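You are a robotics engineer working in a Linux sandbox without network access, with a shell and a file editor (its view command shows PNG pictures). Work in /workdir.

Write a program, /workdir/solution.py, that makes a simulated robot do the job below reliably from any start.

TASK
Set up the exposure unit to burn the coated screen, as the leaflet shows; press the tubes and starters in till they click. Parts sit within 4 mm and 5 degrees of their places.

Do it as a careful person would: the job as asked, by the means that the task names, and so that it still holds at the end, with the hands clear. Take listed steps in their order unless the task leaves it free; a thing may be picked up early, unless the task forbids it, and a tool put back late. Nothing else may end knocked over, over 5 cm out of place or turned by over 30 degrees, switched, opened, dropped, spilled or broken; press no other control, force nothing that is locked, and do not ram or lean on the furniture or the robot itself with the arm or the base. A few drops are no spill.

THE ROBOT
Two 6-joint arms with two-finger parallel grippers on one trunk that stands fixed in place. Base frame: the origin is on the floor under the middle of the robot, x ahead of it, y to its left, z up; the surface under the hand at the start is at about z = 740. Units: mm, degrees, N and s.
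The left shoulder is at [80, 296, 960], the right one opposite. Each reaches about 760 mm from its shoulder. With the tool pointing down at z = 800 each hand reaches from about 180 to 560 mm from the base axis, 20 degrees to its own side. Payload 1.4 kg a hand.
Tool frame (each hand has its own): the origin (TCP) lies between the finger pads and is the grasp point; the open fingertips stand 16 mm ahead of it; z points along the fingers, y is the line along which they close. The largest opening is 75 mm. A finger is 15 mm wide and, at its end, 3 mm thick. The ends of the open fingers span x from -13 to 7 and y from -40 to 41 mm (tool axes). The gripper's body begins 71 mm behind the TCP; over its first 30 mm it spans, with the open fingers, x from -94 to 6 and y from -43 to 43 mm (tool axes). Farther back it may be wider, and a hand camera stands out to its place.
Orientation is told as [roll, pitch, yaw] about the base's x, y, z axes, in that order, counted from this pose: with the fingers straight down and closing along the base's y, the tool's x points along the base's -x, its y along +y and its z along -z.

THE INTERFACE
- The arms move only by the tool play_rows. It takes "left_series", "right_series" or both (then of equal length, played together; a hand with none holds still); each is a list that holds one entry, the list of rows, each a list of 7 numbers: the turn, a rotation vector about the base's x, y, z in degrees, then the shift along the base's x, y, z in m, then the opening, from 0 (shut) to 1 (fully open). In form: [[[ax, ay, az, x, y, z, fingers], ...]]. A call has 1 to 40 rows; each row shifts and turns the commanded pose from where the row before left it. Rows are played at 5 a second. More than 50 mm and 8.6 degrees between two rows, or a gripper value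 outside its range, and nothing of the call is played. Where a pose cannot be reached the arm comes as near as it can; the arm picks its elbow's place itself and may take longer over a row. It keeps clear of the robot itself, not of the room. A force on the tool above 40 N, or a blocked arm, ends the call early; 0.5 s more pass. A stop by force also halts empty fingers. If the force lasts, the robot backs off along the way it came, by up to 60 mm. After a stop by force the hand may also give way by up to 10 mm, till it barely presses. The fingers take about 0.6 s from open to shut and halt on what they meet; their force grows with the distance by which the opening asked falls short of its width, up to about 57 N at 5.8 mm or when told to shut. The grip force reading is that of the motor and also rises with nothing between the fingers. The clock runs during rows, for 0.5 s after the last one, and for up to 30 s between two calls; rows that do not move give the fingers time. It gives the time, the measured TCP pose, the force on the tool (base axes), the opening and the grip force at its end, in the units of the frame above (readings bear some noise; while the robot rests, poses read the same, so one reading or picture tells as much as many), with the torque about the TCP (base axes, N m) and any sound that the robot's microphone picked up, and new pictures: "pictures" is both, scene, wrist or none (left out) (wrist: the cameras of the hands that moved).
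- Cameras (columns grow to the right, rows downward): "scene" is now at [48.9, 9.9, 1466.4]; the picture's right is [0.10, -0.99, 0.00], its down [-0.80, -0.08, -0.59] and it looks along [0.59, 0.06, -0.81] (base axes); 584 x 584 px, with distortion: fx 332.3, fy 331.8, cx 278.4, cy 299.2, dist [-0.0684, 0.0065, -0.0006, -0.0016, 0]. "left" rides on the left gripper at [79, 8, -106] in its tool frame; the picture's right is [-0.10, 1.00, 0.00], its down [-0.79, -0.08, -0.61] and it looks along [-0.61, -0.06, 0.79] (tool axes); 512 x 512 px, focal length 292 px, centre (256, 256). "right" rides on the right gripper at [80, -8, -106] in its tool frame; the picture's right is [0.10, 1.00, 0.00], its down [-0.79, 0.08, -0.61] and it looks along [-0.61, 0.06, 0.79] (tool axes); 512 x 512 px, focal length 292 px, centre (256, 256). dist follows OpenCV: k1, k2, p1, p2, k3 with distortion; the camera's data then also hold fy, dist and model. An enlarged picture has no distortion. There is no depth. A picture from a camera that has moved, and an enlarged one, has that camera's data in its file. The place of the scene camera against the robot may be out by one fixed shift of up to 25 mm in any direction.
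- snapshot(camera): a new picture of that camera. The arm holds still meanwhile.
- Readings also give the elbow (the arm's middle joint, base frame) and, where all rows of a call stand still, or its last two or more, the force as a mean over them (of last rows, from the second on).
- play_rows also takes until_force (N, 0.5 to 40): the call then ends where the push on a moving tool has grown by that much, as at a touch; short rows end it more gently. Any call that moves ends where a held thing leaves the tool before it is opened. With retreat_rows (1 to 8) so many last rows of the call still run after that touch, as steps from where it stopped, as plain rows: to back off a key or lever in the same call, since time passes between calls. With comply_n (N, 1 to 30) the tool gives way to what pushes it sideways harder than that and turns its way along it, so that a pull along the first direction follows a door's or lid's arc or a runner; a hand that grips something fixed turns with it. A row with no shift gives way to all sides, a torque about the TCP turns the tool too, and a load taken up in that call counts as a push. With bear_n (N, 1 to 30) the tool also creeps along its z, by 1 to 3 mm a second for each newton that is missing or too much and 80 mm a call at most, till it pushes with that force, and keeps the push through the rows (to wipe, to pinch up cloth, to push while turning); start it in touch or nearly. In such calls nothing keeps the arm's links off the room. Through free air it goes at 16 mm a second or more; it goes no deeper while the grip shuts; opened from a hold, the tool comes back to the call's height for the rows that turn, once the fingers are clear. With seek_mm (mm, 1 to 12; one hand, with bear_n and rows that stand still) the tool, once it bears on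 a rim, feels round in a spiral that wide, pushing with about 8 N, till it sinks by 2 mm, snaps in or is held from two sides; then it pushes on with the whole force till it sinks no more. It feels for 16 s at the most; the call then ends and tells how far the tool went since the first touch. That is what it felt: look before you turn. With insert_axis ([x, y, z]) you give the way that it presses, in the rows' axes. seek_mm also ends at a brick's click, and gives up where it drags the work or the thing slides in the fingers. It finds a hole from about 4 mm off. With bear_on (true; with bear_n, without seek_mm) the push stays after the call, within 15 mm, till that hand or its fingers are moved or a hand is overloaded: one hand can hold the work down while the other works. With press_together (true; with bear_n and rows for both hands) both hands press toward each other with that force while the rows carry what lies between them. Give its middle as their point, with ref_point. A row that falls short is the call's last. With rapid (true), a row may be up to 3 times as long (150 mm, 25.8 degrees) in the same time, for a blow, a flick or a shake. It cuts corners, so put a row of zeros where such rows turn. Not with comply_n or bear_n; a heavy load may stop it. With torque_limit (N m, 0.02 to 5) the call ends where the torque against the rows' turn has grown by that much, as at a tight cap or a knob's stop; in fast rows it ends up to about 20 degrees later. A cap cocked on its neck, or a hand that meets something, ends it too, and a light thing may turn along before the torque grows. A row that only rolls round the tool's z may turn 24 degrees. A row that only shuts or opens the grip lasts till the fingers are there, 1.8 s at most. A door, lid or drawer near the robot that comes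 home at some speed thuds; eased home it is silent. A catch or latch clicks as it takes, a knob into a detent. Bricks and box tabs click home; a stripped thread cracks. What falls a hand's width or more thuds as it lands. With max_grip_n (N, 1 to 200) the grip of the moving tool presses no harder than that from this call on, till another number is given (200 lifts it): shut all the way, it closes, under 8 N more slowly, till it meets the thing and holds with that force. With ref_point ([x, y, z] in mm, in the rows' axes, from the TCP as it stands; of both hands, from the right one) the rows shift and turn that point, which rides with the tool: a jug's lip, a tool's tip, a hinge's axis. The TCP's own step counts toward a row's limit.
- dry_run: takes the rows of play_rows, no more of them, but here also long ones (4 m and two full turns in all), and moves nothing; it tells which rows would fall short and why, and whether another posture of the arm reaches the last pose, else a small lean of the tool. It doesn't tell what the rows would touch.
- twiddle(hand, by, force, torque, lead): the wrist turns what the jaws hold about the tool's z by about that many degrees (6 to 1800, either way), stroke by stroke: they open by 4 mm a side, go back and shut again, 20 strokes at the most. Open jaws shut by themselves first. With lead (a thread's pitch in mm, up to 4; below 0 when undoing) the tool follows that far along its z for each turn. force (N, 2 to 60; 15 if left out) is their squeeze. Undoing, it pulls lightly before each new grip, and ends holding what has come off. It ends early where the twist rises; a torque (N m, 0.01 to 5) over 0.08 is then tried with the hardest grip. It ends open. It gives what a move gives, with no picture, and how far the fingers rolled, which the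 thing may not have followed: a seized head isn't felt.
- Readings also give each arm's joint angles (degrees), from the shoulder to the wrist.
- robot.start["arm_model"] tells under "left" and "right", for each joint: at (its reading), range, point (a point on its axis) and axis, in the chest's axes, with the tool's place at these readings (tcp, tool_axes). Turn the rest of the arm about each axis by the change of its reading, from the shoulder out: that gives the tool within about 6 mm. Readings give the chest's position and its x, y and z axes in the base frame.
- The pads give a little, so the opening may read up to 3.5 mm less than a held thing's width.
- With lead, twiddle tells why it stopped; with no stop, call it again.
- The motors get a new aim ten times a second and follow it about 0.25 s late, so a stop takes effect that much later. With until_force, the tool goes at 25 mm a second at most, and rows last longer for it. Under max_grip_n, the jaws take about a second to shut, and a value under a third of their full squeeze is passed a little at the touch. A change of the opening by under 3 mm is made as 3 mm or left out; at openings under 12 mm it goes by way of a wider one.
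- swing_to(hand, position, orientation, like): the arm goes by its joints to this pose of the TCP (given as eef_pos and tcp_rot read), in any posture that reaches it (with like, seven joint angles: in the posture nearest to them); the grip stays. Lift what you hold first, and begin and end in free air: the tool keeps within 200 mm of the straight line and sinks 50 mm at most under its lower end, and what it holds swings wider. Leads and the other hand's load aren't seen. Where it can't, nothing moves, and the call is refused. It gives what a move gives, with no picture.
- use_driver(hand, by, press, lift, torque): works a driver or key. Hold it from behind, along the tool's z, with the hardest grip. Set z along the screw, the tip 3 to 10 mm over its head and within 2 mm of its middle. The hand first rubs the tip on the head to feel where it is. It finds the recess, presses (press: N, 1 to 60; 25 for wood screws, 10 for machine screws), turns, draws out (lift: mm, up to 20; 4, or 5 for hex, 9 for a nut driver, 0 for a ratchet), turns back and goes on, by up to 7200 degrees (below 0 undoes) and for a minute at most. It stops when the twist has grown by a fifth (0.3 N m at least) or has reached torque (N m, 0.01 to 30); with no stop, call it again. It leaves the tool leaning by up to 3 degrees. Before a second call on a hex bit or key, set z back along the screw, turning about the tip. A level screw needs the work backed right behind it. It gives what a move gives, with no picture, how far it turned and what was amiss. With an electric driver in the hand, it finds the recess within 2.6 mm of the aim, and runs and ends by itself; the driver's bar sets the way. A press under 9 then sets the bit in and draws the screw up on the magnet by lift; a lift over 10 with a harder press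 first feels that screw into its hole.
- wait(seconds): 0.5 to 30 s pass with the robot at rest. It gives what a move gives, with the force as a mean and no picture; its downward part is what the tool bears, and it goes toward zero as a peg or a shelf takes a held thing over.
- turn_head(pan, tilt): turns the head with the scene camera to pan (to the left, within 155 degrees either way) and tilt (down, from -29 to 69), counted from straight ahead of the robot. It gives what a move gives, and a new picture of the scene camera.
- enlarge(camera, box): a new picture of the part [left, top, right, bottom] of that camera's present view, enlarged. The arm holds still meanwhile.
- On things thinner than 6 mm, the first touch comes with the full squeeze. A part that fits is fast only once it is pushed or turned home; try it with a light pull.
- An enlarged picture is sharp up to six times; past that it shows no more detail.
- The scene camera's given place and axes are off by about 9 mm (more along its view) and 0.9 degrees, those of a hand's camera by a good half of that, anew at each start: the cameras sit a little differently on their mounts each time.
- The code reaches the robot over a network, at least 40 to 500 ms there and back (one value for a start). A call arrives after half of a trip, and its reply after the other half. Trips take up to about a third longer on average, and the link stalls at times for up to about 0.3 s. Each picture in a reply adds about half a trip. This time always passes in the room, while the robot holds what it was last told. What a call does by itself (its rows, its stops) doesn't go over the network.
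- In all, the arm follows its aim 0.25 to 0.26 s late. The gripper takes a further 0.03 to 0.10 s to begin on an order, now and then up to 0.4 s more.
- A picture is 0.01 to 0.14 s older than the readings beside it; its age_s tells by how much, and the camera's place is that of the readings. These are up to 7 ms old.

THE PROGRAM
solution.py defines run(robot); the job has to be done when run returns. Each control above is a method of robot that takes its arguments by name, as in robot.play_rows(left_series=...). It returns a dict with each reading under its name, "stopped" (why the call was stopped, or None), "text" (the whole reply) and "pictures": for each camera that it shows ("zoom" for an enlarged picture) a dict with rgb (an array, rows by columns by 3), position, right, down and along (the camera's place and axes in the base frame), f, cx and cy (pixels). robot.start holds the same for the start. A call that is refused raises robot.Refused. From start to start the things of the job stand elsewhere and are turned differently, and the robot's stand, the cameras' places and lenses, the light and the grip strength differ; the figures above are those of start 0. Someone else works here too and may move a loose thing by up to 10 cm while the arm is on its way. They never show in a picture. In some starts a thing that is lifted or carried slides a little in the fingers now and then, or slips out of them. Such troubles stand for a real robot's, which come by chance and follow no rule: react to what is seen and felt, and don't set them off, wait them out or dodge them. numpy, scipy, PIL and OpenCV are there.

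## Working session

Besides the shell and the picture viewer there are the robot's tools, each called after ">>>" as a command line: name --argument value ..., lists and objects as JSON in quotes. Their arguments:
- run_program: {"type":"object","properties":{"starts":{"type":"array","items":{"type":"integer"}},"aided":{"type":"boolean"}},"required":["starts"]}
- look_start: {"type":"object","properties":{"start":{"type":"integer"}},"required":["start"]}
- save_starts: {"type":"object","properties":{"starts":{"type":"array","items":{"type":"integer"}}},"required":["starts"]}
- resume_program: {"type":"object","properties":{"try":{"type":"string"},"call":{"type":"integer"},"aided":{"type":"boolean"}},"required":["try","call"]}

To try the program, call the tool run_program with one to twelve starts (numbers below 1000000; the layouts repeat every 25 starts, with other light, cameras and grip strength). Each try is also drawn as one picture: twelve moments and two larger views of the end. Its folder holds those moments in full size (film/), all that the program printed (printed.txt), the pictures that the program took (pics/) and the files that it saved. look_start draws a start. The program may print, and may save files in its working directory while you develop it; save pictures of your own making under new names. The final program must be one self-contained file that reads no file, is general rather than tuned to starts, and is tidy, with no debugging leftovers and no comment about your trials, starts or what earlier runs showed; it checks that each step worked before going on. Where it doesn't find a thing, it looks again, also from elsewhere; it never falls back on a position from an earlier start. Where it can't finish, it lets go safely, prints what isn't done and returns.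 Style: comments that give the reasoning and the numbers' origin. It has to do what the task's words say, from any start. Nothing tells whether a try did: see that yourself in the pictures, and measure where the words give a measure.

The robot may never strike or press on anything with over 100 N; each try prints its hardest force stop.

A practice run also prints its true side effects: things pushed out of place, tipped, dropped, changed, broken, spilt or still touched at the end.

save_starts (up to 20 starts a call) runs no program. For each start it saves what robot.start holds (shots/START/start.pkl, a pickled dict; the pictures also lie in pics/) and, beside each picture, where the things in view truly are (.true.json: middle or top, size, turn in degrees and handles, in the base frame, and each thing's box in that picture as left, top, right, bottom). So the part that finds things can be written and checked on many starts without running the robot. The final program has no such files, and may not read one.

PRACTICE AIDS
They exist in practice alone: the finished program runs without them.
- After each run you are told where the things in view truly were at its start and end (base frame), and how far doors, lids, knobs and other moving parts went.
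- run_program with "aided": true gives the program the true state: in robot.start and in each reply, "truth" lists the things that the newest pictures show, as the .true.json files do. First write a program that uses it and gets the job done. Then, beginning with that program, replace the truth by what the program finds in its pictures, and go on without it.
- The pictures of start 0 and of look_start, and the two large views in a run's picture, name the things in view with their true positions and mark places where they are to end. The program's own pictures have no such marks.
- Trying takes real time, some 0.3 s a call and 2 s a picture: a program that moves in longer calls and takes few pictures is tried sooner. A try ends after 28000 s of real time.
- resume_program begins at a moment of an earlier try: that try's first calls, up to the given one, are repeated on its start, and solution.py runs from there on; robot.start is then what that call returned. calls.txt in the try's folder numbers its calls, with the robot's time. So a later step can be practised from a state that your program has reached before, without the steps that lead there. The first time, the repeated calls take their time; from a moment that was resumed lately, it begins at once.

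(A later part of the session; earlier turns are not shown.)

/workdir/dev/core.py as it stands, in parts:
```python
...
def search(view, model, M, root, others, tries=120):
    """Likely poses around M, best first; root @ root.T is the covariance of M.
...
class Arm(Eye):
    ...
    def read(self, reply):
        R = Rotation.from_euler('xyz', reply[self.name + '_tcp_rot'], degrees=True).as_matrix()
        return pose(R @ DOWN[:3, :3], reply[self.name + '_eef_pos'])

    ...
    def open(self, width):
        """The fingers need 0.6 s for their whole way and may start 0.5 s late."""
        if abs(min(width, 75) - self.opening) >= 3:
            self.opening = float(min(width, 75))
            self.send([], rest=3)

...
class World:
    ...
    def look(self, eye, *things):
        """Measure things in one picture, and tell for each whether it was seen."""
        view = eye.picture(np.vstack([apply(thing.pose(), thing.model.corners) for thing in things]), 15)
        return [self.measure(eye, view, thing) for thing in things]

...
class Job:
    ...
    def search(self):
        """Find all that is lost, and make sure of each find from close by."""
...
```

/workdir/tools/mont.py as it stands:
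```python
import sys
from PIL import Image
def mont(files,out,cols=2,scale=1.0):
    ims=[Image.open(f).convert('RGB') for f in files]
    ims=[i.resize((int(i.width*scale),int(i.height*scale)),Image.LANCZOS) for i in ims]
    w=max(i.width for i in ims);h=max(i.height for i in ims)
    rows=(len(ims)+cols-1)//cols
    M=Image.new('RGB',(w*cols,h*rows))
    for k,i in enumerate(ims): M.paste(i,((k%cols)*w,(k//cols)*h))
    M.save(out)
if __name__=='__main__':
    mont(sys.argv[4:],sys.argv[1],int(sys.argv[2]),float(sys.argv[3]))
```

```bash
cd /workdir && cat dev/hooks.py; ls runs | tail -20; ls runs/036_start25 | head -30; sed -n 1,40p runs/036_start25/log.txt | cut -c1-220
```

```text
"""debug hooks: logs to log.txt, overlays to ov/, checkpoints to ck_*.pkl"""
from dbg import *
import core,os,builtins,io,traceback
LOG=open('log.txt','w',buffering=1);os.makedirs('ov',exist_ok=True)
def log(*a): builtins.print(*a,file=LOG)
N=[0];last={};CALLS=[0];DATA=[]
class Counted:
    def __init__(s,r): s._r=r;s.start=r.start;s.Refused=r.Refused
    def __getattr__(s,n):
        f=getattr(s._r,n)
        def g(**k):
            CALLS[0]+=1;r=f(**k);last['r']=r
            if r.get('truth'): last['truth']=r['truth']
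            return r
        return g
_loc=core.locate
def loc(view,model,M,cov,others=(),starts=3):
    f=_loc(view,model,M,cov,others,starts);last.setdefault('fits',[]).append((view,model,M,f,others));return f
core.locate=loc
def sd(th):
    _,S=th.belief.expect(th.pose);return np.sqrt(np.diag(S@th.belief.P@S.T))
_m=World.measure
def measure(w,eye,view,thing,*a,**k):
    last['fits']=[];before=thing.pose();r=_m(w,eye,view,thing,*a,**k)
    view,model,M,f,others=max(last['fits'],key=lambda e:e[3].score);last.setdefault('drawn',[]).append((model,f.M,others,thing.kind.name,f.score));last['view']=view
    log(f'  look{N[0]+1}',eye.name,thing.kind.name,r,'sc',[round(float(e[3].score),2) for e in last['fits']],'n',f.count,'innov',turn6(gap(f.M,M),eye.camera()),'moved',gap(thing.pose(),before).round(1))
    return r
World.measure=measure
_look=World.look
def look(w,*a,**k):
    last['drawn']=[];r=_look(w,*a,**k);N[0]+=1;D=last['drawn']
    Image.fromarray(draw(last['view'],[d[:3] for d in D],text=f'{N[0]} '+' '.join('%s %.2f'%(d[3][:4],d[4]) for d in D))).save(f'ov/{N[0]:03d}.jpg',quality=88)
    return r
def turn6(g,T): return np.r_[T[:3,:3]@g[:3],T[:3,:3]@g[3:]].round(1)
World.look=look
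_cal=World.calibrate_camera
def cal(w,arm):
    last['fits']=[];r=_cal(w,arm);log('  fingers',arm.name,round(last['fits'][0][3].score,2),w.belief.x[arm.mount]);return r
World.calibrate_camera=cal
_note=Arm.note
def note(arm,r):
    _note(arm,r)
    if 'r' not in last: return
    snd=[l for l in r['text'].splitlines() if not l.startswith(('t:','left_','right_','chest','head','left joints','right joints','stops so far'))]
    log('   ',arm.name[0],'c%d t%.0f'%(CALLS[0],r['t']),'at',arm.reading[:3,3].round(1),'lag',gap(arm.command,arm.reading)[:3].round(1),(inverse(arm.side,arm.command)[0]-arm.angles).round(1),'sp%.0f'%inverse(arm.side,arm.reading)[1],'F',arm.force.round(0),'w',arm.width,*snd)
Arm.note=note
_push=Arm.push
def push(arm,T,f):
    try: _push(arm,T,f)
    finally: log('       push',f,'miss',gap(T,arm.pose()).round(1))
Arm.push=push
_disp=core.displacement
def disp(*a):
    r=_disp(*a);log('       displacement %.1f'%r,*a[3:]);return r
core.displacement=disp
_find=World.find
def find(w,eye,top,kind,effort):
    L=[t for t in (w.case,w.leaflet,*w.parts) if t.kind is kind and t.lost];last['fits']=[];_find(w,eye,top,kind,effort)
    if L: log('  find',eye.name,kind.name,effort,[None if t.lost else t.pose()[:3,3].round() for t in L],[round(float(e[3].score),2) for e in last['fits']])
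World.find=find
_survey=World.survey
def survey(w,eye,top):
    _survey(w,eye,top);N[0]+=1;cam=inv(eye.camera(top));log('  survey picture',N[0])
    Image.fromarray(draw(top,[(t.model,cam@t.pose(),[]) for t in w.things()])).save(f'ov/{N[0]:03d}.jpg',quality=88)
World.survey=survey
_move=Arm.move
def move(arm,T,*a,**k):
    _move(arm,T,*a,**k);log('       miss',gap(T,arm.pose()).round(1))
Arm.move=move
def traced(cls,name):
    f=getattr(cls,name)
    def g(*a,**k):
        show=lambda v:v.kind.name if isinstance(v,Thing) else v.name if isinstance(v,(Eye,Kind)) else 'Leg(%s %.1f last=%s lean %.0f)'%(v.arm.name,v.cost,v.last,angle_between((v.target@v.hold)[:3,2],-Z)) if isinstance(v,Leg) else '%.1f'%v if isinstance(v,float) else str(v) if isinstance(v,(int,str,bool,np.bool_,type(None))) else '.'
        log('>>',name,*map(show,a[1:]),'c%d'%CALLS[0],time.strftime('%H:%M:%S'))
        try: r=f(*a,**k)
        except Exception as e: log('!!',name,repr(e),'' if isinstance(e,Trouble) else traceback.format_exc());raise
        log('<<',name,show(r));return r
    setattr(cls,name,g)
for n,f in list(vars(Job).items()):
    if callable(f) and n not in('__init__','go','park','watch','attempt','work','search'): traced(Job,n)
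_att=Job.attempt
def attempt(job,action,*a):
    if not job.leg: checkpoint(job)
    return _att(job,action,*a)
Job.attempt=attempt
NAMES=dict(glass='plate',film='positive')
def truth(robot,kind,near):
    r=robot.snapshot(camera='scene');C=[t for t in r.get('truth',[]) if t['name'].endswith(NAMES.get(kind.name,kind.name))]
    return min(C,key=lambda t:norm(np.array(t['centre'])-near)) if C else None
def snap(robot,cam,name,w=None,point=None,size=80):
    if point is None: im=robot.snapshot(camera=cam)['pictures'][cam]['rgb']
    else: im=w.head.picture(np.array([point]),size).rgb
    N[0]+=1;Image.fromarray((255*(im/255.)**.75).astype(np.uint8)).save(f'ov/{N[0]:03d}.jpg',quality=88);log('  pic',N[0],name)
SHARED={k:v for k,v in vars(core).items() if isinstance(v,Kind)};SHARED.update({k+'.model':v.model for k,v in list(SHARED.items())})
def checkpoint(job,base=0):
    class P(pickle.Pickler):
        def persistent_id(s,o): return 'robot' if isinstance(o,Counted) else 'troubles' if o is job.troubles else next((k for k,v in SHARED.items() if v is o),None) if isinstance(o,(Kind,Model)) else None
    P(open(f'ck_{CALLS[0]}.pkl','wb')).dump(job);log('CHECKPOINT',CALLS[0])
def restore(robot,path):
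    class U(pickle.Unpickler):
        def persistent_load(s,k): return robot if k=='robot' else (Trouble,robot.Refused,np.linalg.LinAlgError) if k=='troubles' else SHARED[k]
    CALLS[0]=int(path.split('_')[-1][:-4]);return U(open(path,'rb')).load()

def resume(robot,path):
    robot=Counted(robot);job=restore(robot,path)
    try:
        if not job.seated: job.attempt(job.prepare)
        while len(job.seated)<len(STEPS): job.attempt(job.advance)
    except Trouble as t: print('Giving up',t)
    job.attempt(job.rest);print('seated',len(job.seated))
027_start3
027_start7
028_start29
028_start30
028_start38
029_start6
030_start6
031_start6
032_start6
033_start6
034_start6
035_start29
035_start30
035_start38
036_start10
036_start25
036_start26
036_start27
036_start33
036_start9
calls.txt
ck_1235.pkl
ck_1716.pkl
ck_2.pkl
ck_213.pkl
ck_307.pkl
ck_403.pkl
ck_498.pkl
ck_676.pkl
ck_956.pkl
film
film.png
log.txt
ov
pics
printed.txt
solution.py
  fingers left 0.92 [-0.47 -2.25 -2.31  0.07 -0.06 -0.06]
  fingers right 0.92 [-0.14 -4.49  0.82  0.13  0.04  0.16]
CHECKPOINT 2
>> prepare 0 c2 06:37:41
>> overviews c2 06:37:41
<< overviews .
    l c3 t4 at [ 301.9  387.7 1202. ] lag [-0.6  0.1  1.6] [ 0.4 -0.4  0.2 -0.4 -0.6 -0.4] sp61 F [ 1. -1. -2.] w 74.9
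    r c4 t6 at [ 302.  -388.7 1202.2] lag [-0.7  0.9  1.4] [ 0.2 -0.1 -0.3  0.2 -0.2 -0.5] sp61 F [-1. -1. -2.] w 74.9
  find scene case 1 [array([491.,  86., 740.])] [0.83, 0.21, 0.16, 0.16, 0.18, 0.84]
  find scene leaflet 1 [array([595.,  -6., 740.])] [0.39, 0.42, 0.15, 0.12, 0.07]
  find scene glass 1 [None] [0.19, 0.14, 0.21, 0.16, 0.1, 0.17, 0.14]
  find scene glass 2 [None] [0.18, 0.16, 0.17, 0.19, 0.16, 0.17, 0.15]
  find scene glass 3 [None] []
  find scene film 1 [array([ 565., -147.,  754.])] [0.84, 0.84, 0.84, 0.83, 0.34, 0.89]
  find scene screen 1 [array([369., 471., 755.])] [0.85, 0.47, 0.41, 0.38, 0.32, 0.88]
  find scene pad 1 [array([ 648., -341.,  756.])] [0.48, 0.34, 0.38, 0.35, 0.3, 0.68]
  find scene tube 1 [array([ 331., -197.,  765.]), array([ 379., -196.,  766.]), array([ 335., -296.,  763.])] [0.8, 0.83, 0.84, 0.57, 0.57, 0.31, 0.21, 0.34, 0.22, 0.9, 0.88, 0.86]
  find scene starter 1 [array([ 405., -420.,  768.]), array([ 309., -386.,  767.]), array([ 492., -296.,  769.])] [0.87, 0.89, 0.73, 0.81, 0.62, 0.56, 0.46, 0.39, 0.3, 0.93, 0.83, 0.93]
  find scene weight 1 [array([384., 358., 776.]), array([317., 313., 775.])] [0.9, 0.88, 0.34, 0.62, 0.37, 0.49, 0.5, 0.9, 0.9]
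  survey picture 1
    l c26 t48 at [395.1  55.9 959.6] lag [ 28.  -28.4 -95.6] [  0.2  13.8  -0.1 -13.1   0.   -0.3] sp79 F [-5.  6. -2.] w 74.9
    l c27 t50 at [423.1  26.8 865.9] lag [ 0.   0.7 -1.9] [ 0.1  0.4 -0.2  0.2 -0.1 -0. ] sp79 F [-1.  2.  1.] w 74.9
  look2 left case True sc [0.76, 0.76] n 759 innov [-4.   5.   2.3  1.7  0.3  1.6] moved [-8.1 -3.4  0.   0.   0.   0.2]
    l c29 t56 at [413.   60.1 860.1] lag [-1.3 -1.4  1.6] [-0.3 -0.4  0.4 -0.5  0.1 -0.2] sp177 F [ 2. -5. -2.] w 74.9
  look3 left case True sc [0.74, 0.74] n 922 innov [ 2.1 -3.   2.  -0.4 -0.3 -0.3] moved [ 1.6  1.6  0.  -0.   0.   0.1]
    l c31 t66 at [ 245.8  342.1 1203.2] lag [55.6 45.   1. ] [ 36.4  22.4 -20.7   2.5 -21.4  52.7] sp113 F [-0.  3. -5.] w 74.9
    l c32 t72 at [ 298.9  386.8 1204.6] lag [ 2.5  0.3 -0.4] [ 0.1  0.5 -0.3 -0.1 -0.3 -0. ] sp62 F [-0. -0. -0.] w 74.9
    r c33 t77 at [441.3   4.1 867.5] lag [-0.6  1.2 -2.9] [ 0.1  0.4  0.2 -0.5  0.1  0.1] sp160 F [-3. -2.  0.] w 74.9
  look4 right case True sc [0.78, 0.78] n 915 innov [-4.5 16.8 15.5  3.3 -2.6  1.7] moved [-0.   1.4 -0.   0.  -0.   0.1]
    r c35 t78 at [431.3   8.2 867.2] lag [-0.9  2.4  3.1] [ 0.2 -0.4  0.2 -0.4  0.4 -0.1] sp178 F [2. 0. 0.] w 74.9
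  look5 right case True sc [0.79, 0.78] n 834 innov [-0.   2.3  0.5  0.1 -0.   0.1] moved [ 0.1  0.4 -0.   0.   0.   0. ]
>> inspect screen c36 06:40:41
    r c37 t83 at [ 302.7 -385.7 1204. ] lag [-0.9 -0.3  1.2] [-0.1 -0.1 -0.2  0.1 -0.1 -0.1] sp62 F [-0.  1. -1.] w 74.9
    l c38 t89 at [358.6 463.7 871. ] lag [-0.7  1.4 -1.9] [ 0.4  0.4 -0.1  0.  -0.2  0.2] sp157 F [-1. -1.  0.] w 74.9
  look6 left screen True sc [0.79, 0.78] n 591 innov [  1.9  -2.8 -12.5   0.6   1.7   0.6] moved [  1.8  -0.2 -11.    0.6   1.2   0.3]
<< inspect None
>> inspect weight c39 06:40:58
    l c40 t98 at [351.9 374.7 852.4] lag [ 21.2 -21.   -2.4] [ -5.9  -0.6   1.3  -0.8   0.2 -27.5] sp176 F [ 1. -0.  0.] w 74.9
    l c41 t101 at [372.3 354.  847.9] lag [ 0.8 -0.3  2.1] [-0.2 -0.4  0.   0.   0.3 -0.2] sp180 F [-1.  0. -1.] w 74.9
  look7 left weight True sc [0.81] n 211 innov [  0.9   5.8 -12.1   1.    1.6  -0.2] moved [  1.2   5.1 -11.1   0.8   1.5  -0. ]
```

```bash
cd /workdir && ls shots; cat tools/fake.py; ls tools; python - <<'E'
import json,glob
for f in sorted(glob.glob('shots/*/pics/000_scene.true.json'))[:1]:
    print(open(f).read()[:1500])
E
```

```text
0
1
10
11
12
13
14
2
3
4
5
6
7
8
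9
import sys;sys.path.insert(0,'/workdir/dev')
from dbg import *
import core
NAMES=dict(glass='plate',film='positive')
class Fake:
    def __init__(s,n):
        s.start=pickle.load(open(f'/workdir/shots/{n}/start.pkl','rb'));s.L=pickle.load(open(f'/workdir/runs/008_start{n}/log.pkl','rb'))
        s.truth=pickle.load(open(f'/workdir/runs/008_start{n}/truth.pkl','rb'))+[t for t in json.load(open(f'/workdir/shots/{n}/pics/000_scene.true.json'))['things']]
def world(n):
    r=Fake(n);w=World(r)
    for a in w.arms: a.note(dict(r.L[0]['read'],text=''))
    V=[View(e['pic']) for e in r.L if e['name'] in('scene','tile')];w.head.given=V[0].given
    w.top=overhead(V,V[0].given,REGION);w.head.picture=lambda p,m:pick(r,w,p);w.truth=r.truth
    return w
def pick(r,w,p):
    c=p.mean(0)
    if np.ptp(p,axis=0).max()>290: return w.top
    e=min((e for e in r.L if e['name'].startswith('z_')),key=lambda e:norm(e['truth']['centre']-c))
    return View(e['pic']) if norm(e['truth']['centre']-c)<50 else w.top
arm1.py
arm2.py
arm3.py
arm4.py
b.sh
board1.py
body.py
brief.py
build.py
cal.py
cal1.py
cal2.py
ed.py
fake.py
feas.py
film1.py
find1.py
find2.py
fing.py
g2.py
g3.py
g4.py
g5.py
grain.py
grid.py
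lay.py
lay2.py
map.py
mont.py
plan1.py
pushes.py
reach.py
rect.py
rect2.py
scores.py
show.sh
showlog.py
slides.py
snaps.py
stiff.py
top.py
w1.py
why.py
why2.py
widths.py
{"time_s": 0.0, "things": [{"name": "exposure case", "centre": [482.0, 80.0, 772.0], "size": [228.0, 182.0, 65.0], "yaw": -161.0, "tilt": 0, "foot_top_z": [740.0, 805.0], "box": [228, 270, 323, 376]}, {"name": "glass plate", "centre": [542.0, 378.0, 764.0], "size": [216.0, 168.0, 30.0], "yaw": -81.0, "tilt": 0, "foot_top_z": [749.0, 779.0], "box": [116, 271, 204, 324]}, {"name": "film positive", "centre": [558.0, -153.0, 755.0], "size": [120.0, 126.0, 13.0], "yaw": -71.0, "tilt": 0, "foot_top_z": [749.0, 762.0], "box": [338, 283, 396, 334]}, {"name": "coated screen", "centre": [361.0, 467.0, 759.0], "size": [150.0, 110.0, 20.0], "yaw": -94.0, "tilt": 0, "foot_top_z": [749.0, 769.0], "box": [62, 324, 145, 380]}, {"name": "pressure pad", "centre": [647.0, -349.0, 771.0], "size": [115.0, 75.0, 47.0], "yaw": -160.0, "tilt": 7, "foot_top_z": [740.0, 803.0], "box": [412, 267, 461, 307]}, {"name": "steel weight", "centre": [377.0, 355.0, 767.0], "size": [36.0, 36.0, 36.0], "yaw": 18.0, "tilt": 0, "foot_top_z": [749.0, 785.0], "box": [141, 338, 160, 359]}, {"name": "steel weight", "centre": [309.0, 309.0, 767.0], "size": [36.0, 36.0, 36.0], "yaw": -22.0, "tilt": 0, "foot_top_z": [749.0, 785.0], "box": [150, 366, 171, 388]}, {"name": "lamp tube", "centre": [324.0, -205.0, 761.0], "size": [136.0, 16.0, 16.0], "yaw": -89.0, "tilt": 7, "foot_top_z": [752.0, 769.0], "box": [362, 389, 426, 403]}, {"name": "lamp starter", "centre": [303.0, -395.0, 759.0], "size": [21.0, 21.0, 36.0], "yaw": 
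```

```bash
cd /workdir && grep -h "find scene leaflet\|find scene case 1" runs/0[23]*/log.txt | cut -c1-150 | paste - - | awk '!s[$0]++' | cut -c1-250 | head -60; python tools/mont.py v/a.png 1 0.8 runs/036_start25/ov/001.jpg runs/036_start26/ov/001.jpg
```

```text
  find scene case 1 [array([624., -12., 740.])] [0.82, 0.16, 0.16, 0.13, 0.16, 0.83]	  find scene leaflet 1 [array([811.,  63., 740.])] [0.17, 0.7, 0.16, 0.1, 0.35]
  find scene case 1 [array([556.,   3., 740.])] [0.83, 0.83, 0.18, 0.14, 0.15, 0.84]	  find scene case 1 [array([578.,  73., 740.])] [0.78, 0.53, 0.16, 0.16, 0.16, 0.82]
  find scene leaflet 1 [array([823.,  14., 740.])] [0.54, 0.07, 0.14, 0.11, 0.12]	  find scene case 1 [array([449.,  84., 740.])] [0.83, 0.26, 0.19, 0.14, 0.15, 0.85]
  find scene leaflet 1 [array([733.,  57., 740.])] [0.55, 0.18, 0.15, 0.11, 0.15]	  find scene case 1 [array([535.,  57., 740.])] [0.81, 0.54, 0.81, 0.23, 0.14, 0.84]
  find scene leaflet 1 [array([744.,  56., 740.])] [0.48, 0.16, 0.18, 0.13, 0.33]	  find scene case 1 [array([558., -13., 740.])] [0.85, 0.85, 0.26, 0.16, 0.27, 0.86]
  find scene leaflet 1 [array([ 742., -132.,  740.])] [0.63, 0.21, 0.21, 0.28, 0.12]	  find scene case 1 [array([ 560., -110.,  740.])] [0.78, 0.78, 0.77, 0.18, 0.19, 0.78]
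  find scene leaflet 1 [array([766., -64., 740.])] [0.44, 0.38, 0.35, 0.15, 0.17]	  find scene case 1 [array([578.,  73., 740.])] [0.78, 0.53, 0.18, 0.14, 0.13, 0.82]
  find scene leaflet 1 [array([823.,  11., 740.])] [0.68, 0.08, 0.15, 0.17, 0.12]	  find scene case 1 [array([449.,  85., 740.])] [0.83, 0.29, 0.19, 0.2, 0.15, 0.85]
  find scene leaflet 1 [array([733.,  57., 740.])] [0.55, 0.17, 0.13, 0.11, 0.16]	  find scene case 1 [array([558., -13., 740.])] [0.85, 0.85, 0.26, 0.19, 0.26, 0.86]
  find scene leaflet 1 [array([ 743., -132.,  740.])] [0.63, 0.19, 0.21, 0.28, 0.11]	  find scene case 1 [array([ 560., -109.,  740.])] [0.78, 0.78, 0.28, 0.17, 0.19, 0.79]
  find scene leaflet 1 [array([766., -63., 740.])] [0.44, 0.37, 0.35, 0.18, 0.17]	  find scene case 1 [array([378.,  59., 740.])] [0.86, 0.26, 0.17, 0.15, 0.19, 0.86]
  find scene leaflet 1 [array([688., 100., 740.])] [0.51, 0.16, 0.2, 0.19, 0.29]	  find scene case 1 [array([459., -37., 740.])] [0.82, 0.2, 0.14, 0.15, 0.15, 0.83]
  find scene leaflet 1 [array([717., -11., 740.])] [0.48, 0.15, 0.1, 0.28, 0.18]	  find scene case 1 [array([466.,  60., 740.])] [0.79, 0.14, 0.17, 0.16, 0.14, 0.83]
  find scene leaflet 1 [None] [0.3, 0.17, 0.16, 0.19, 0.13]	  find scene leaflet 2 [array([749.,  18., 740.])] [0.56, 0.2, 0.18, 0.26, 0.17]
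  find scene case 1 [array([501.,   4., 740.])] [0.8, 0.16, 0.18, 0.14, 0.14, 0.81]	  find scene leaflet 1 [None] [0.31, 0.1, 0.17, 0.08, 0.1]
  find scene leaflet 2 [array([733., -55., 740.])] [0.56, 0.1, 0.18, 0.11, 0.11]	  find scene case 1 [array([378.,  59., 740.])] [0.86, 0.27, 0.21, 0.16, 0.15, 0.85]
  find scene leaflet 1 [array([692., 101., 740.])] [0.49, 0.15, 0.2, 0.19, 0.27]	  find scene case 1 [array([460., -37., 740.])] [0.81, 0.19, 0.14, 0.16, 0.15, 0.83]
  find scene leaflet 1 [array([717., -11., 740.])] [0.48, 0.14, 0.09, 0.17, 0.18]	  find scene case 1 [array([466.,  60., 740.])] [0.81, 0.15, 0.18, 0.15, 0.17, 0.83]
  find scene leaflet 1 [None] [0.31, 0.17, 0.17, 0.2, 0.13]	  find scene leaflet 2 [array([749.,  18., 740.])] [0.56, 0.21, 0.17, 0.26, 0.15]
  find scene case 1 [array([428.,  94., 740.])] [0.86, 0.24, 0.15, 0.14, 0.16, 0.89]	  find scene leaflet 1 [array([776.,   1., 740.])] [0.86, 0.14, 0.17, 0.09, 0.2]
  find scene case 1 [None] [0.5, 0.17, 0.2, 0.17, 0.17, 0.52]	  find scene case 1 [None] [0.51, 0.16, 0.15, 0.14, 0.14, 0.51]
  find scene case 1 [None] [0.5, 0.16, 0.19, 0.19, 0.23, 0.51]	  find scene case 1 [None] [0.5, 0.18, 0.2, 0.17, 0.17, 0.52]
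  find scene case 1 [None] [0.5, 0.16, 0.15, 0.14, 0.13, 0.51]	  find scene case 1 [None] [0.49, 0.19, 0.17, 0.2, 0.22, 0.51]
  find scene case 1 [None] [0.5, 0.18, 0.18, 0.14, 0.16, 0.51]	  find scene case 1 [None] [0.5, 0.18, 0.23, 0.15, 0.14, 0.51]
  find scene case 1 [None] [0.49, 0.17, 0.17, 0.21, 0.21, 0.51]	  find scene case 1 [None] [0.5, 0.17, 0.16, 0.17, 0.17, 0.52]
  find scene case 1 [None] [0.5, 0.15, 0.15, 0.14, 0.14, 0.51]	  find scene case 1 [None] [0.5, 0.19, 0.17, 0.2, 0.23, 0.51]
  find scene case 1 [None] [0.5, 0.17, 0.2, 0.17, 0.17, 0.52]	  find scene case 1 [None] [0.5, 0.16, 0.22, 0.15, 0.1, 0.51]
  find scene case 1 [None] [0.5, 0.18, 0.18, 0.21, 0.23, 0.51]	  find scene case 1 [None] [0.5, 0.16, 0.2, 0.19, 0.16, 0.52]
  find scene case 1 [None] [0.5, 0.14, 0.17, 0.15, 0.14, 0.51]	  find scene case 1 [None] [0.5, 0.18, 0.18, 0.19, 0.23, 0.51]
  find scene case 1 [None] [0.5, 0.19, 0.2, 0.17, 0.17, 0.52]	  find scene case 1 [None] [0.49, 0.18, 0.16, 0.15, 0.14, 0.51]
  find scene case 1 [None] [0.5, 0.18, 0.18, 0.21, 0.23, 0.51]	  find scene case 1 [array([491.,  86., 740.])] [0.83, 0.21, 0.16, 0.16, 0.18, 0.84]
  find scene leaflet 1 [array([595.,  -6., 740.])] [0.39, 0.42, 0.15, 0.12, 0.07]	  find scene case 1 [array([489., -20., 740.])] [0.83, 0.12, 0.15, 0.17, 0.17, 0.86]
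  find scene leaflet 1 [array([749., -82., 740.])] [0.71, 0.19, 0.24, 0.15, 0.24]	  find scene case 1 [array([491., 111., 740.])] [0.81, 0.3, 0.19, 0.26, 0.16, 0.84]
  find scene leaflet 1 [array([729., 128., 740.])] [0.46, 0.13, 0.13, 0.15, 0.19]	  find scene case 1 [array([415.,  75., 740.])] [0.83, 0.27, 0.16, 0.14, 0.14, 0.86]
  find scene leaflet 1 [array([874.,  85., 740.])] [0.4, 0.49, 0.13, 0.13, 0.23]	  find scene case 1 [array([475.,  69., 740.])] [0.84, 0.17, 0.16, 0.13, 0.13, 0.85]
  find scene leaflet 1 [array([726.,  19., 740.])] [0.41, 0.4, 0.16, 0.12, 0.15]	
```

View /workdir/v/a.png

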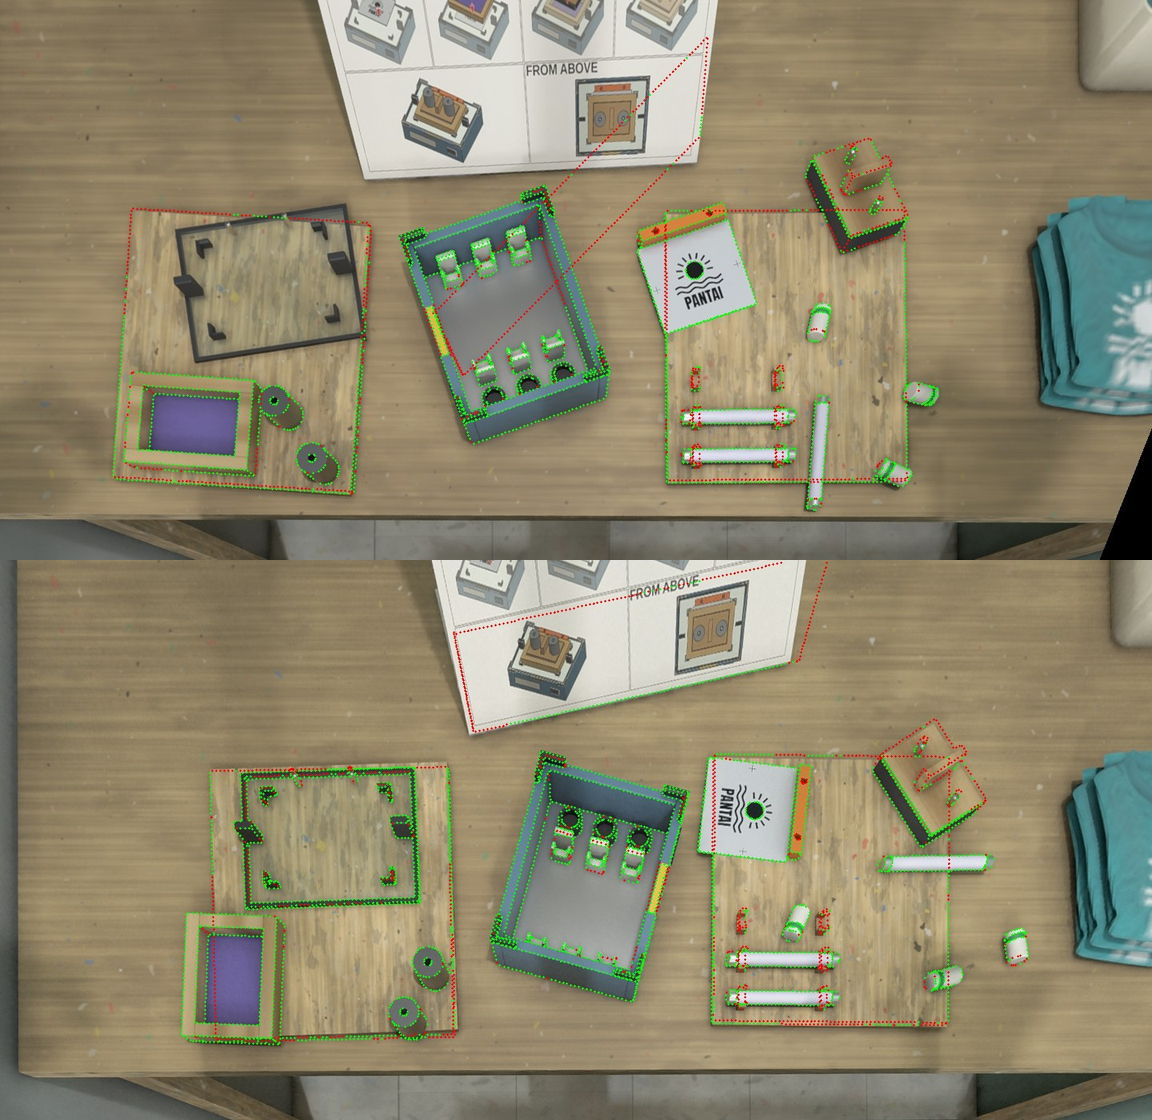

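```bash
cd /workdir && cat > /tmp/wide.py <<'E'
import re,glob,numpy as np
rows=[]
for f in sorted(glob.glob('runs/0[23]*/log.txt')):
    ctx=''
    for l in open(f):
        if l.startswith('>>'): ctx=l.split()[1]+' '+l.split()[2]
        m=re.match(r'  look(\d+) (\w+) (\w+) (\w+) sc \[(.*?)\] n (\d+) innov \[(.*?)\] moved \[(.*?)\]',l)
        if m:
            sc=[float(x) for x in m[5].split(',')]
            if len(sc)==2 and sc[1]>max(sc[0]+.03,.55):
                mv=np.array(m[8].split(),float)
                rows.append((m[3],f.split('/')[1],m[1],ctx,m[4],sc,int(m[6]),round(np.linalg.norm(mv[:3]),1),round(np.linalg.norm(mv[3:]),1)))
for r in sorted(rows):
    if r[0] in('case','glass','screen','pad','film'): print(*r)
print(len(rows))
E
python /tmp/wide.py
```

```text
case 025_start11 21 inspect case True [0.16, 0.56] 1419 22.5 2.1
case 027_start7 118 lower screen True [0.6, 0.71] 248 0.0 0.0
case 030_start6 108 lower glass True [0.62, 0.68] 94 0.0 0.0
case 030_start6 123 let_go . True [0.66, 0.7] 206 0.1 0.0
case 036_start10 93 lower glass True [0.41, 0.58] 368 12.9 0.2
case 036_start26 82 lower glass True [0.67, 0.72] 447 0.1 0.0
film 025_start11 135 lift c664 True [0.54, 0.59] 312 1.1 1.2
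film 025_start13 77 lift c381 True [0.3, 0.57] 336 11.1 12.9
film 027_start13 82 lift c415 True [0.48, 0.68] 331 11.7 1.0
film 027_start13 84 lower glass True [0.73, 0.77] 269 0.3 0.1
film 035_start38 95 lift c544 True [0.51, 0.68] 318 10.6 1.0
glass 027_start13 92 lower glass True [0.7, 0.74] 221 0.1 0.0
glass 030_start6 108 lower glass True [0.59, 0.71] 87 0.3 0.2
glass 030_start6 99 lower case True [0.59, 0.78] 597 5.4 3.0
glass 036_start26 67 let_go . True [0.41, 0.67] 948 18.4 4.4
pad 025_start11 175 press . True [0.61, 0.66] 220 0.1 0.0
pad 025_start14 115 let_go . True [0.6, 0.65] 581 2.1 2.8
pad 025_start14 133 lower pad True [0.75, 0.94] 43 0.1 0.0
pad 025_start14 134 lower pad True [0.58, 0.7] 44 0.1 0.0
pad 025_start7 127 grip Leg(right True [0.57, 0.61] 562 1.6 0.8
pad 025_start7 132 press . True [0.62, 0.66] 387 0.4 0.2
pad 025_start7 139 lower pad True [0.62, 0.66] 153 0.5 0.1
pad 027_start12 139 lower pad True [0.54, 0.65] 111 0.3 0.0
pad 027_start13 105 lower pad True [0.75, 0.85] 103 0.5 0.0
pad 027_start13 94 grip Leg(right True [0.44, 0.58] 606 11.1 4.2
pad 027_start3 102 lower pad True [0.6, 0.66] 129 0.4 0.8
pad 027_start7 117 lower screen True [0.57, 0.64] 376 2.7 2.8
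pad 027_start7 134 lower pad True [0.3, 0.65] 136 1.0 0.5
pad 030_start6 128 lower pad True [0.62, 0.72] 114 0.4 0.2
pad 035_start38 121 inspect pad True [0.36, 0.67] 779 11.1 4.0
pad 035_start38 156 lower pad True [0.66, 0.7] 82 1.1 0.0
pad 036_start26 106 lower pad True [0.71, 0.78] 141 0.6 1.1
pad 036_start27 102 let_go . True [0.53, 0.59] 187 1.8 0.9
pad 036_start27 89 grip Leg(right True [0.57, 0.64] 623 2.9 2.9
pad 036_start27 91 grip Leg(right True [0.66, 0.72] 562 3.5 3.0
pad 036_start9 89 lower screen True [0.71, 0.75] 331 0.9 0.4
screen 025_start12 6 inspect screen True [0.78, 0.86] 631 5.5 0.8
screen 025_start13 6 inspect screen True [0.44, 0.78] 609 44.9 2.2
screen 027_start12 106 inspect screen True [0.13, 0.7] 455 40.3 0.4
screen 027_start13 6 inspect screen True [0.42, 0.76] 632 40.5 1.8
screen 027_start7 112 lower glass True [0.79, 0.85] 312 0.7 0.0
screen 036_start10 94 press . True [0.72, 0.77] 385 1.4 3.3
screen 036_start33 85 press . True [0.8, 0.91] 492 5.2 1.0
125
```

```bash
cd /workdir && cat > /tmp/sc.py <<'E'
import re,glob,numpy as np,collections
D=collections.defaultdict(list)
for f in sorted(glob.glob('runs/0[23]*/log.txt')):
    ctx='';thing=''
    for l in open(f):
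        if l.startswith('>> lower'): ctx='lower'
        elif l.startswith('>> let_go'): ctx='after'
        elif l.startswith(('>> grip','>> inspect','>> lift')): ctx=l.split()[1]
        m=re.match(r'  look(\d+) (\w+) (\w+) (\w+) sc \[(.*?)\] n (\d+) innov \[(.*?)\] moved \[(.*?)\]',l)
        if m:
            if ctx=='grip': thing=m[3]
            sc=[float(x) for x in m[5].split(',')]
            D[(thing if ctx in('lower','after') else '',ctx,m[3])].append((sc[0],int(m[6]),m[4]=='True'))
for k in sorted(D):
    a=np.array(D[k]);print(*k,len(a),'score',np.percentile(a[:,0],[2,10,50,90]).round(2),'n',np.percentile(a[:,1],[2,10,50]).round(),'seen %.2f'%a[:,2].mean())
E
python /tmp/sc.py
```

```text
  case 92 score [0.68 0.73 0.78 0.82] n [ 900. 1214. 1448.] seen 1.00
 grip case 24 score [0.68 0.69 0.78 0.81] n [1206. 1305. 1447.] seen 1.00
 grip film 50 score [0.78 0.8  0.84 0.9 ] n [400. 428. 484.] seen 1.00
 grip glass 56 score [0.69 0.71 0.8  0.86] n [558. 639. 727.] seen 1.00
 grip pad 49 score [0.44 0.57 0.63 0.72] n [437. 560. 606.] seen 0.98
 grip screen 33 score [0.57 0.75 0.87 0.93] n [535. 560. 627.] seen 0.97
 grip starter 297 score [0.12 0.73 0.85 0.9 ] n [ 79. 201. 220.] seen 0.96
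 grip tube 190 score [0.77 0.85 0.89 0.93] n [233. 240. 250.] seen 1.00
 grip weight 65 score [0.49 0.78 0.9  0.94] n [193. 204. 215.] seen 0.98
 inspect case 87 score [0.17 0.53 0.75 0.81] n [ 577.  693. 1372.] seen 0.94
 inspect film 30 score [0.11 0.81 0.86 0.89] n [365. 391. 474.] seen 0.93
 inspect glass 27 score [0.78 0.8  0.83 0.87] n [757. 789. 965.] seen 1.00
 inspect pad 25 score [0.48 0.61 0.68 0.78] n [568. 604. 726.] seen 1.00
 inspect screen 28 score [0.18 0.43 0.86 0.91] n [487. 517. 623.] seen 0.96
 inspect starter 98 score [0.03 0.13 0.89 0.93] n [189. 205. 217.] seen 0.86
 inspect tube 109 score [0.13 0.51 0.9  0.93] n [ 95. 214. 240.] seen 0.90
 inspect weight 61 score [0.17 0.29 0.89 0.91] n [134. 195. 211.] seen 0.87
 lift film 22 score [0.36 0.48 0.76 0.88] n [315. 332. 382.] seen 1.00
 lift glass 24 score [0.66 0.7  0.8  0.88] n [558. 578. 620.] seen 1.00
 lift pad 20 score [0.54 0.55 0.67 0.77] n [433. 470. 541.] seen 1.00
 lift screen 15 score [0.7  0.76 0.82 0.87] n [503. 509. 550.] seen 1.00
 lift starter 104 score [0.38 0.47 0.79 0.86] n [ 81. 105. 174.] seen 0.96
 lift tube 86 score [0.71 0.73 0.83 0.89] n [168. 180. 192.] seen 1.00
 lift weight 28 score [0.59 0.69 0.88 0.92] n [147. 151. 170.] seen 1.00
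film after case 14 score [0.51 0.54 0.62 0.69] n [388. 436. 690.] seen 1.00
film after film 19 score [0.75 0.77 0.84 0.9 ] n [279. 305. 371.] seen 1.00
film after glass 14 score [0.59 0.62 0.72 0.79] n [681. 727. 912.] seen 1.00
film lower case 38 score [0.18 0.38 0.52 0.72] n [ 13. 105. 488.] seen 0.79
film lower film 43 score [0.41 0.7  0.77 0.91] n [259. 270. 338.] seen 1.00
film lower glass 38 score [0.   0.5  0.74 0.87] n [  0. 106. 452.] seen 0.95
glass after case 18 score [0.51 0.53 0.6  0.63] n [577. 608. 880.] seen 1.00
glass after glass 25 score [0.38 0.49 0.75 0.84] n [400. 458. 665.] seen 0.92
glass lower case 38 score [0.44 0.48 0.6  0.65] n [530. 608. 705.] seen 0.97
glass lower glass 45 score [0.7  0.74 0.81 0.87] n [529. 562. 597.] seen 1.00
pad after case 13 score [0.44 0.45 0.65 0.76] n [167. 210. 300.] seen 1.00
pad after pad 19 score [0.56 0.61 0.68 0.78] n [188. 206. 233.] seen 1.00
pad after screen 13 score [0.71 0.73 0.91 0.94] n [162. 171. 217.] seen 1.00
pad lower case 36 score [0.4  0.54 0.66 0.76] n [ 94. 122. 236.] seen 0.97
pad lower pad 42 score [0.57 0.62 0.7  0.77] n [223. 309. 390.] seen 1.00
pad lower screen 36 score [0.54 0.62 0.79 0.9 ] n [ 68.  96. 184.] seen 1.00
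screen after case 13 score [0.47 0.52 0.57 0.69] n [279. 286. 377.] seen 1.00
screen after glass 13 score [0.63 0.66 0.7  0.77] n [307. 324. 441.] seen 1.00
screen after screen 13 score [0.81 0.82 0.88 0.9 ] n [347. 354. 434.] seen 1.00
screen lower case 32 score [0.25 0.41 0.52 0.68] n [127. 190. 294.] seen 0.94
screen lower glass 32 score [0.22 0.57 0.75 0.79] n [199. 222. 275.] seen 0.91
screen lower screen 32 score [0.65 0.68 0.83 0.89] n [311. 349. 410.] seen 1.00
starter after starter 87 score [0.64 0.71 0.83 0.9 ] n [104. 134. 214.] seen 1.00
starter lower case 112 score [0.54 0.57 0.67 0.75] n [ 807.  886. 1049.] seen 1.00
starter lower starter 162 score [0.37 0.64 0.86 0.93] n [60. 72. 88.] seen 0.99
tube after tube 3 score [0.87 0.88 0.9  0.93] n [240. 240. 242.] seen 1.00
tube lower case 212 score [0.6  0.63 0.68 0.75] n [ 834.  924. 1160.] seen 1.00
tube lower tube 214 score [0.41 0.66 0.8  0.86] n [ 69.  84. 115.] seen 1.00
weight after case 24 score [0.6  0.63 0.7  0.77] n [161. 338. 462.] seen 1.00
weight after pad 24 score [0.32 0.46 0.66 0.78] n [ 55.  74. 152.] seen 0.96
weight after weight 26 score [0.76 0.78 0.86 0.94] n [71. 78. 88.] seen 1.00
weight lower case 50 score [0.53 0.56 0.68 0.78] n [275. 307. 448.] seen 1.00
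weight lower pad 50 score [0.42 0.54 0.68 0.81] n [ 44.  82. 138.] seen 1.00
weight lower weight 52 score [0.69 0.76 0.88 0.94] n [63. 73. 83.] seen 1.00
```

```bash
cd /workdir && cat > /tmp/gl.py <<'E'
import re,glob,numpy as np,sys
K=sys.argv[1]
for f in sorted(glob.glob('runs/0[23]*/log.txt')):
    L=open(f).read().split('>> carry')[1:]
    for seg in L:
        if not re.search(r'look\d+ \w+ %s '%K,seg.split('>> lift')[0]): continue
        if '>> lift' not in seg: continue
        head=seg.split('\n')[0]
        a=seg.split('>> lift')[1]
        w=re.search(r' w ([\d.]+)',a)[1]
        lag=re.findall(r'lag (\[.*?\]) (\[.*?\])',a.split('<< lift')[0])[-1]
        mv=[np.array(m.split(),float) for m in re.findall(r'look\d+ \w+ %s \w+ sc .*? moved \[(.*?)\]'%K,a.split('>> let_go')[0])]
        feel=len(re.findall(r'^    [lr] c',a.split('>> feel')[1].split('<< feel')[0],re.M)) if '>> feel' in a else -1
        d=re.findall(r'displacement ([\d.]+)\n',a.split('<< carry')[0])
        print(f.split('/')[1],head[:42],'w',w,lag[0].replace('  ',' '),'turn',[round(float(np.linalg.norm(m[3:])),1) for m in mv],'feel',feel,'d',d,'!!' if '!! carry' in a else '')
E
python /tmp/gl.py glass
```

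```text
Traceback (most recent call last):
  File "/tmp/gl.py", line 11, in <module>
    lag=re.findall(r'lag (\[.*?\]) (\[.*?\])',a.split('<< lift')[0])[-1]
        ~~~~~~~~~~~~~~~~~~~~~~~~~~~~~~~~~~~~~~~~~~~~~~~~~~~~~~~~~~~~^^^^
IndexError: list index out of range
```

```bash
cd /workdir && awk '/look6[2-7] /{p=1} p' runs/036_start26/log.txt | sed -n 1,75p | cut -c1-200
```

```text
  look62 left glass True sc [0.72, 0.72] n 585 innov [-0.1  0.3 -0.3  0.1  0.1  0. ] moved [-0.1  0.3 -0.2  0.1  0.1  0. ]
<< lift None
>> lower case c352 06:54:32
    l c353 t490 at [381.5  17.9 855.6] lag [11.7 -6.9  8.8] [-0.  -1.2 -0.3 -2.3  0.9  0. ] sp63 F [ 0. -0. -4.] w 9.9
  look63 left case True sc [0.64, 0.64] n 650 innov [-2.2  0.2 -0.  -0.1  0.5  0. ] moved [-0.1  0.   0.  -0.   0.   0. ]
  look63 left glass True sc [0.86] n 578 innov [ 0.5 -1.   0.1  0.1 -0.1  0. ] moved [ 0.3 -0.5  0.1  0.  -0.   0. ]
    l c355 t492 at [388.9  16.5 840.1] lag [12.1 -6.3  8.9] [ 0.1 -1.3 -0.  -2.5  0.8  0. ] sp69 F [ 0. -0. -2.] w 9.9
       miss [ 0.2  0.8 -0.5 -0.  -0.   0.1]
  look64 left case True sc [0.65, 0.65] n 695 innov [ 0.1  0.4 -0.1 -0.1  0.2  0.1] moved [-0.  0.  0. -0.  0.  0.]
  look64 left glass True sc [0.82] n 583 innov [ 0.6 -0.6  0.2 -0.   0.1  0. ] moved [ 0.2 -0.2  0.1 -0.   0.   0. ]
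    l c357 t493 at [387.8  18.1 834.4] lag [13.6 -6.7 10. ] [ 0.2 -1.  -0.7 -2.   0.8 -0.1] sp73 F [ 2. -0. -3.] w 9.9
       miss [ 1.4 -0.3  1.1 -0.   0.  -0. ]
       displacement 1.4 (1, 1, 0)
    l c358 t494 at [387.9  18.8 830.3] lag [14.9 -7.8 11.7] [ 0.2 -1.2 -0.9 -2.1  0.7 -0.1] sp72 F [-6.  4. -4.] w 9.9
       miss [ 1.3 -1.1  1.8 -0.3 -0.3 -0. ]
       displacement 2.0 (1, 1, 0)
    l c359 t495 at [388.7  15.5 830.2] lag [15.5 -5.6 10.7] [ 0.5 -1.3 -0.4 -2.5  0.7 -0.1] sp72 F [ 5. -5. -4.] w 9.9
       miss [ 0.6  2.3 -1.2 -0.   0.   0.3]
       displacement 3.3 (1, 1, 0)
    l c360 t495 at [391.8  19.2 826. ] lag [13.  -7.1 11.2] [ 0.1 -1.4 -0.3 -2.3  0.7 -0. ] sp73 F [-2.  1. -2.] w 9.9
       miss [-2.6 -1.6  0.5  0.1  0.1 -0.3]
    l c361 t496 at [391.8  18.6 825.3] lag [13.2 -6.6  5.9] [ 0.1 -1.   0.2 -3.1  0.8 -0.1] sp74 F [-1. -1.  0.] w 9.9
       miss [-2.6 -1.  -4.8  0.2  0.2 -0.3]
    l c362 t497 at [391.8  17.5 823.1] lag [13.3 -5.7  2.1] [ 0.3 -0.4  0.2 -3.3  0.6 -0.4] sp75 F [-1. -1.  2.] w 9.9
       miss [-2.5  0.1 -8.7  0.4  0.5 -0.5]
>> feel . c362 06:55:04
    l c363 t499 at [395.2  15.6 822.3] lag [ 9.5 -3.3  5.8] [ 0.3 -1.   0.3 -2.   0.4  0.2] sp72 F [-7.  7. -2.] w 9.9
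    l c364 t501 at [397.5  16.9 819.4] lag [ 7.2 -4.6  7.9] [-0.  -0.4 -1.3 -0.1  0.3 -0.1] sp75 F [-2.  2. -3.] w 9.9
    l c365 t504 at [399.6  14.6 819.8] lag [ 6.6 -3.8  4.9] [ 0.1 -0.7  0.  -1.3  0.4  1.1] sp71 F [-2.  3. -2.] w 9.9
    l c366 t506 at [399.7  14.4 819.6] lag [ 6.5 -3.6  5.4] [ 0.  -0.4 -0.6 -0.7  0.4 -0.3] sp72 F [-2.  1. -2.] w 9.9
    l c367 t508 at [400.8  14.3 819.1] lag [ 6.8 -4.9  5.8] [ 0.1 -0.5 -0.5 -1.  -0.1  0.1] sp70 F [-3.  2. -1.] w 9.9
<< feel None
>> press . c367 06:55:42
<< press True
    l c368 t509 at [404.9  14.7 818.7] lag [11.7 -6.  10.6] [ 0.1 -1.3 -0.1 -2.1  0.5 -0.2] sp70 F [ 0. -1. -4.] w 9.9
       miss [-4.1 -0.5 -0.7  0.2  0.6 -0.4]
>> let_go . c368 06:55:45
    l c369 t511 at [412.8   8.6 823.9] lag [3.8 0.1 5.4] [ 0.2 -1.   0.6 -0.9  0.3 -0.2] sp69 F [ 0. -2. -1.] w 19.8
    l c370 t512 at [417.2   7.9 844.8] lag [1.  2.2 5.2] [ 0.1 -1.   0.5 -0.1  0.4 -0.2] sp65 F [-4.  2. -1.] w 19.8
       miss [-14.4   7.2  -7.1   2.    3.   -0.5]
    l c371 t513 at [414.1  11.6 874.4] lag [ 0.3 -0.4  5.3] [-0.2 -0.6 -0.1  0.2  0.4  0.1] sp60 F [-1.  2. -1.] w 19.8
       miss [-14.5   4.2  -6.9   2.    3.   -0.5]
<< let_go None
<< lower None
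  look65 left case True sc [0.53, 0.53] n 831 innov [-0.2  1.6 -0.4  0.1  0.3  0.2] moved [-0.  0.  0. -0.  0.  0.]
  look65 left glass False sc [0.4, 0.46] n 658 innov [ 7.9  4.2  5.2 -0.6 -2.4  3.7] moved [0. 0. 0. 0. 0. 0.]
    r c373 t515 at [ 306.2 -385.7 1206.3] lag [-2.4 -5.4 -6.5] [-1.5 -1.3  2.9 -1.6  0.5  0.8] sp59 F [0. 1. 1.] w 75.0
    l c374 t520 at [ 300.9  385.8 1206.2] lag [-3.1  1.2  0. ] [ 1.  -0.6  0.4  0.  -1.  -0.9] sp60 F [ 0. -0. -1.] w 19.8
    r c375 t524 at [448.2 -34.7 938.2] lag [  1.4  -5.9 -11.1] [-0.6 -0.9  4.  -3.1 -0.   0.3] sp36 F [-7. -5. -3.] w 75.0
  look66 right case True sc [0.58, 0.58] n 1131 innov [-0.   1.8  0.   0.4  0.5  0.2] moved [-0.   0.1  0.   0.   0.  -0. ]
  look66 right glass False sc [0.37, 0.36] n 871 innov [-5.3  6.5  4.8 -0.3 -2.6  3.6] moved [0. 0. 0. 0. 0. 0.]
    l c377 t527 at [ 299.7  385.  1205.6] lag [-1.9  2.   0.6] [ 1.1 -0.1 -0.2  0.2 -1.1 -0.9] sp61 F [ 0.  0. -2.] w 75.0
    r c378 t531 at [ 308.  -389.3 1202.1] lag [-2.1 -3.8 -8.9] [-1.  -1.4  3.6 -1.8  0.1  0. ] sp62 F [0. 1. 1.] w 75.0
    l c379 t536 at [433.9  47.9 911.2] lag [ 0.5 -2.7  0.5] [-0.2  0.7 -1.3  1.  -0.2 -0.2] sp112 F [ 0. -0.  2.] w 75.0
  look67 left case True sc [0.52, 0.52] n 930 innov [-0.7 -0.6 -1.1  0.   0.3 -0. ] moved [ 0.1 -0.  -0.  -0.   0.  -0. ]
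  look67 left glass True sc [0.41, 0.67] n 948 innov [18.   1.8  5.5 -0.3 -2.5  3.5] moved [17.5  1.7  5.3 -0.3 -2.5  3.6]
       displacement 27.1
!! carry Trouble('the glass does not lie in its place') 
!! advance Trouble('the glass does not lie in its place') 
>> advance 1 c380 06:56:26
>> overviews c380 06:56:26
<< overviews .
>> carry Leg(right 2.0 last=True lean 10) case c380 06:56:26
>> grip Leg(right 2.0 last=True lean 10) c380 06:56:26
    r c381 t539 at [ 307.3 -390.3 1201.3] lag [-1.4 -2.8 -8.1] [-0.9 -1.5  3.5 -1.9  0.3  0. ] sp62 F [ 0. -0.  0.] w 32.9
    l c382 t543 at [ 303.6  388.3 1203.4] lag [-1.9 -1.8  1.8] [-0.1 -0.1 -0.6  0.6 -0.3 -0.2] sp59 F [ 1. -2. -1.] w 75.0
    r c383 t548 at [394.1  -4.7 881.1] lag [ -3.   -3.3 -12.8] [ 0.1 -0.1  3.2 -2.7 -0.5 -0.3] sp69 F [ 0. -0.  0.] w 32.9
  look68 right glass True sc [0.69, 0.69] n 887 innov [-0.2  0.7  0.8  0.3  0.5  0.3] moved [-0.   0.2  0.3  0.1  0.2  0.1]
       displacement 0.8
    r c385 t550 at [394.    5.6 846.9] lag [ -3.5  -4.1 -12.5] [ 0.1 -0.3  3.5 -3.2 -0.4 -0.5] sp72 F [-1. -2.  1.] w 32.9
       miss [ 0.2  0.1 -0.2  0.2 -0.1 -0.2]
  look69 right glass True sc [0.69, 0.69] n 685 innov [-0.3  0.4  0.4 -0.   0.   0.1] moved [-0.1  0.1  0.1  0.   0.   0. ]
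       displacement 1.0
    r c387 t551 at [394.7   6.7 838.2] lag [ -3.9  -4.2 -13.5] [ 0.1 -0.   3.3 -3.  -0.4 -0.6] sp76 F [3. 2. 2.] w 32.9
       miss [-0.1  0.1 -1.2 -0.1  0.2 -0.1]
```

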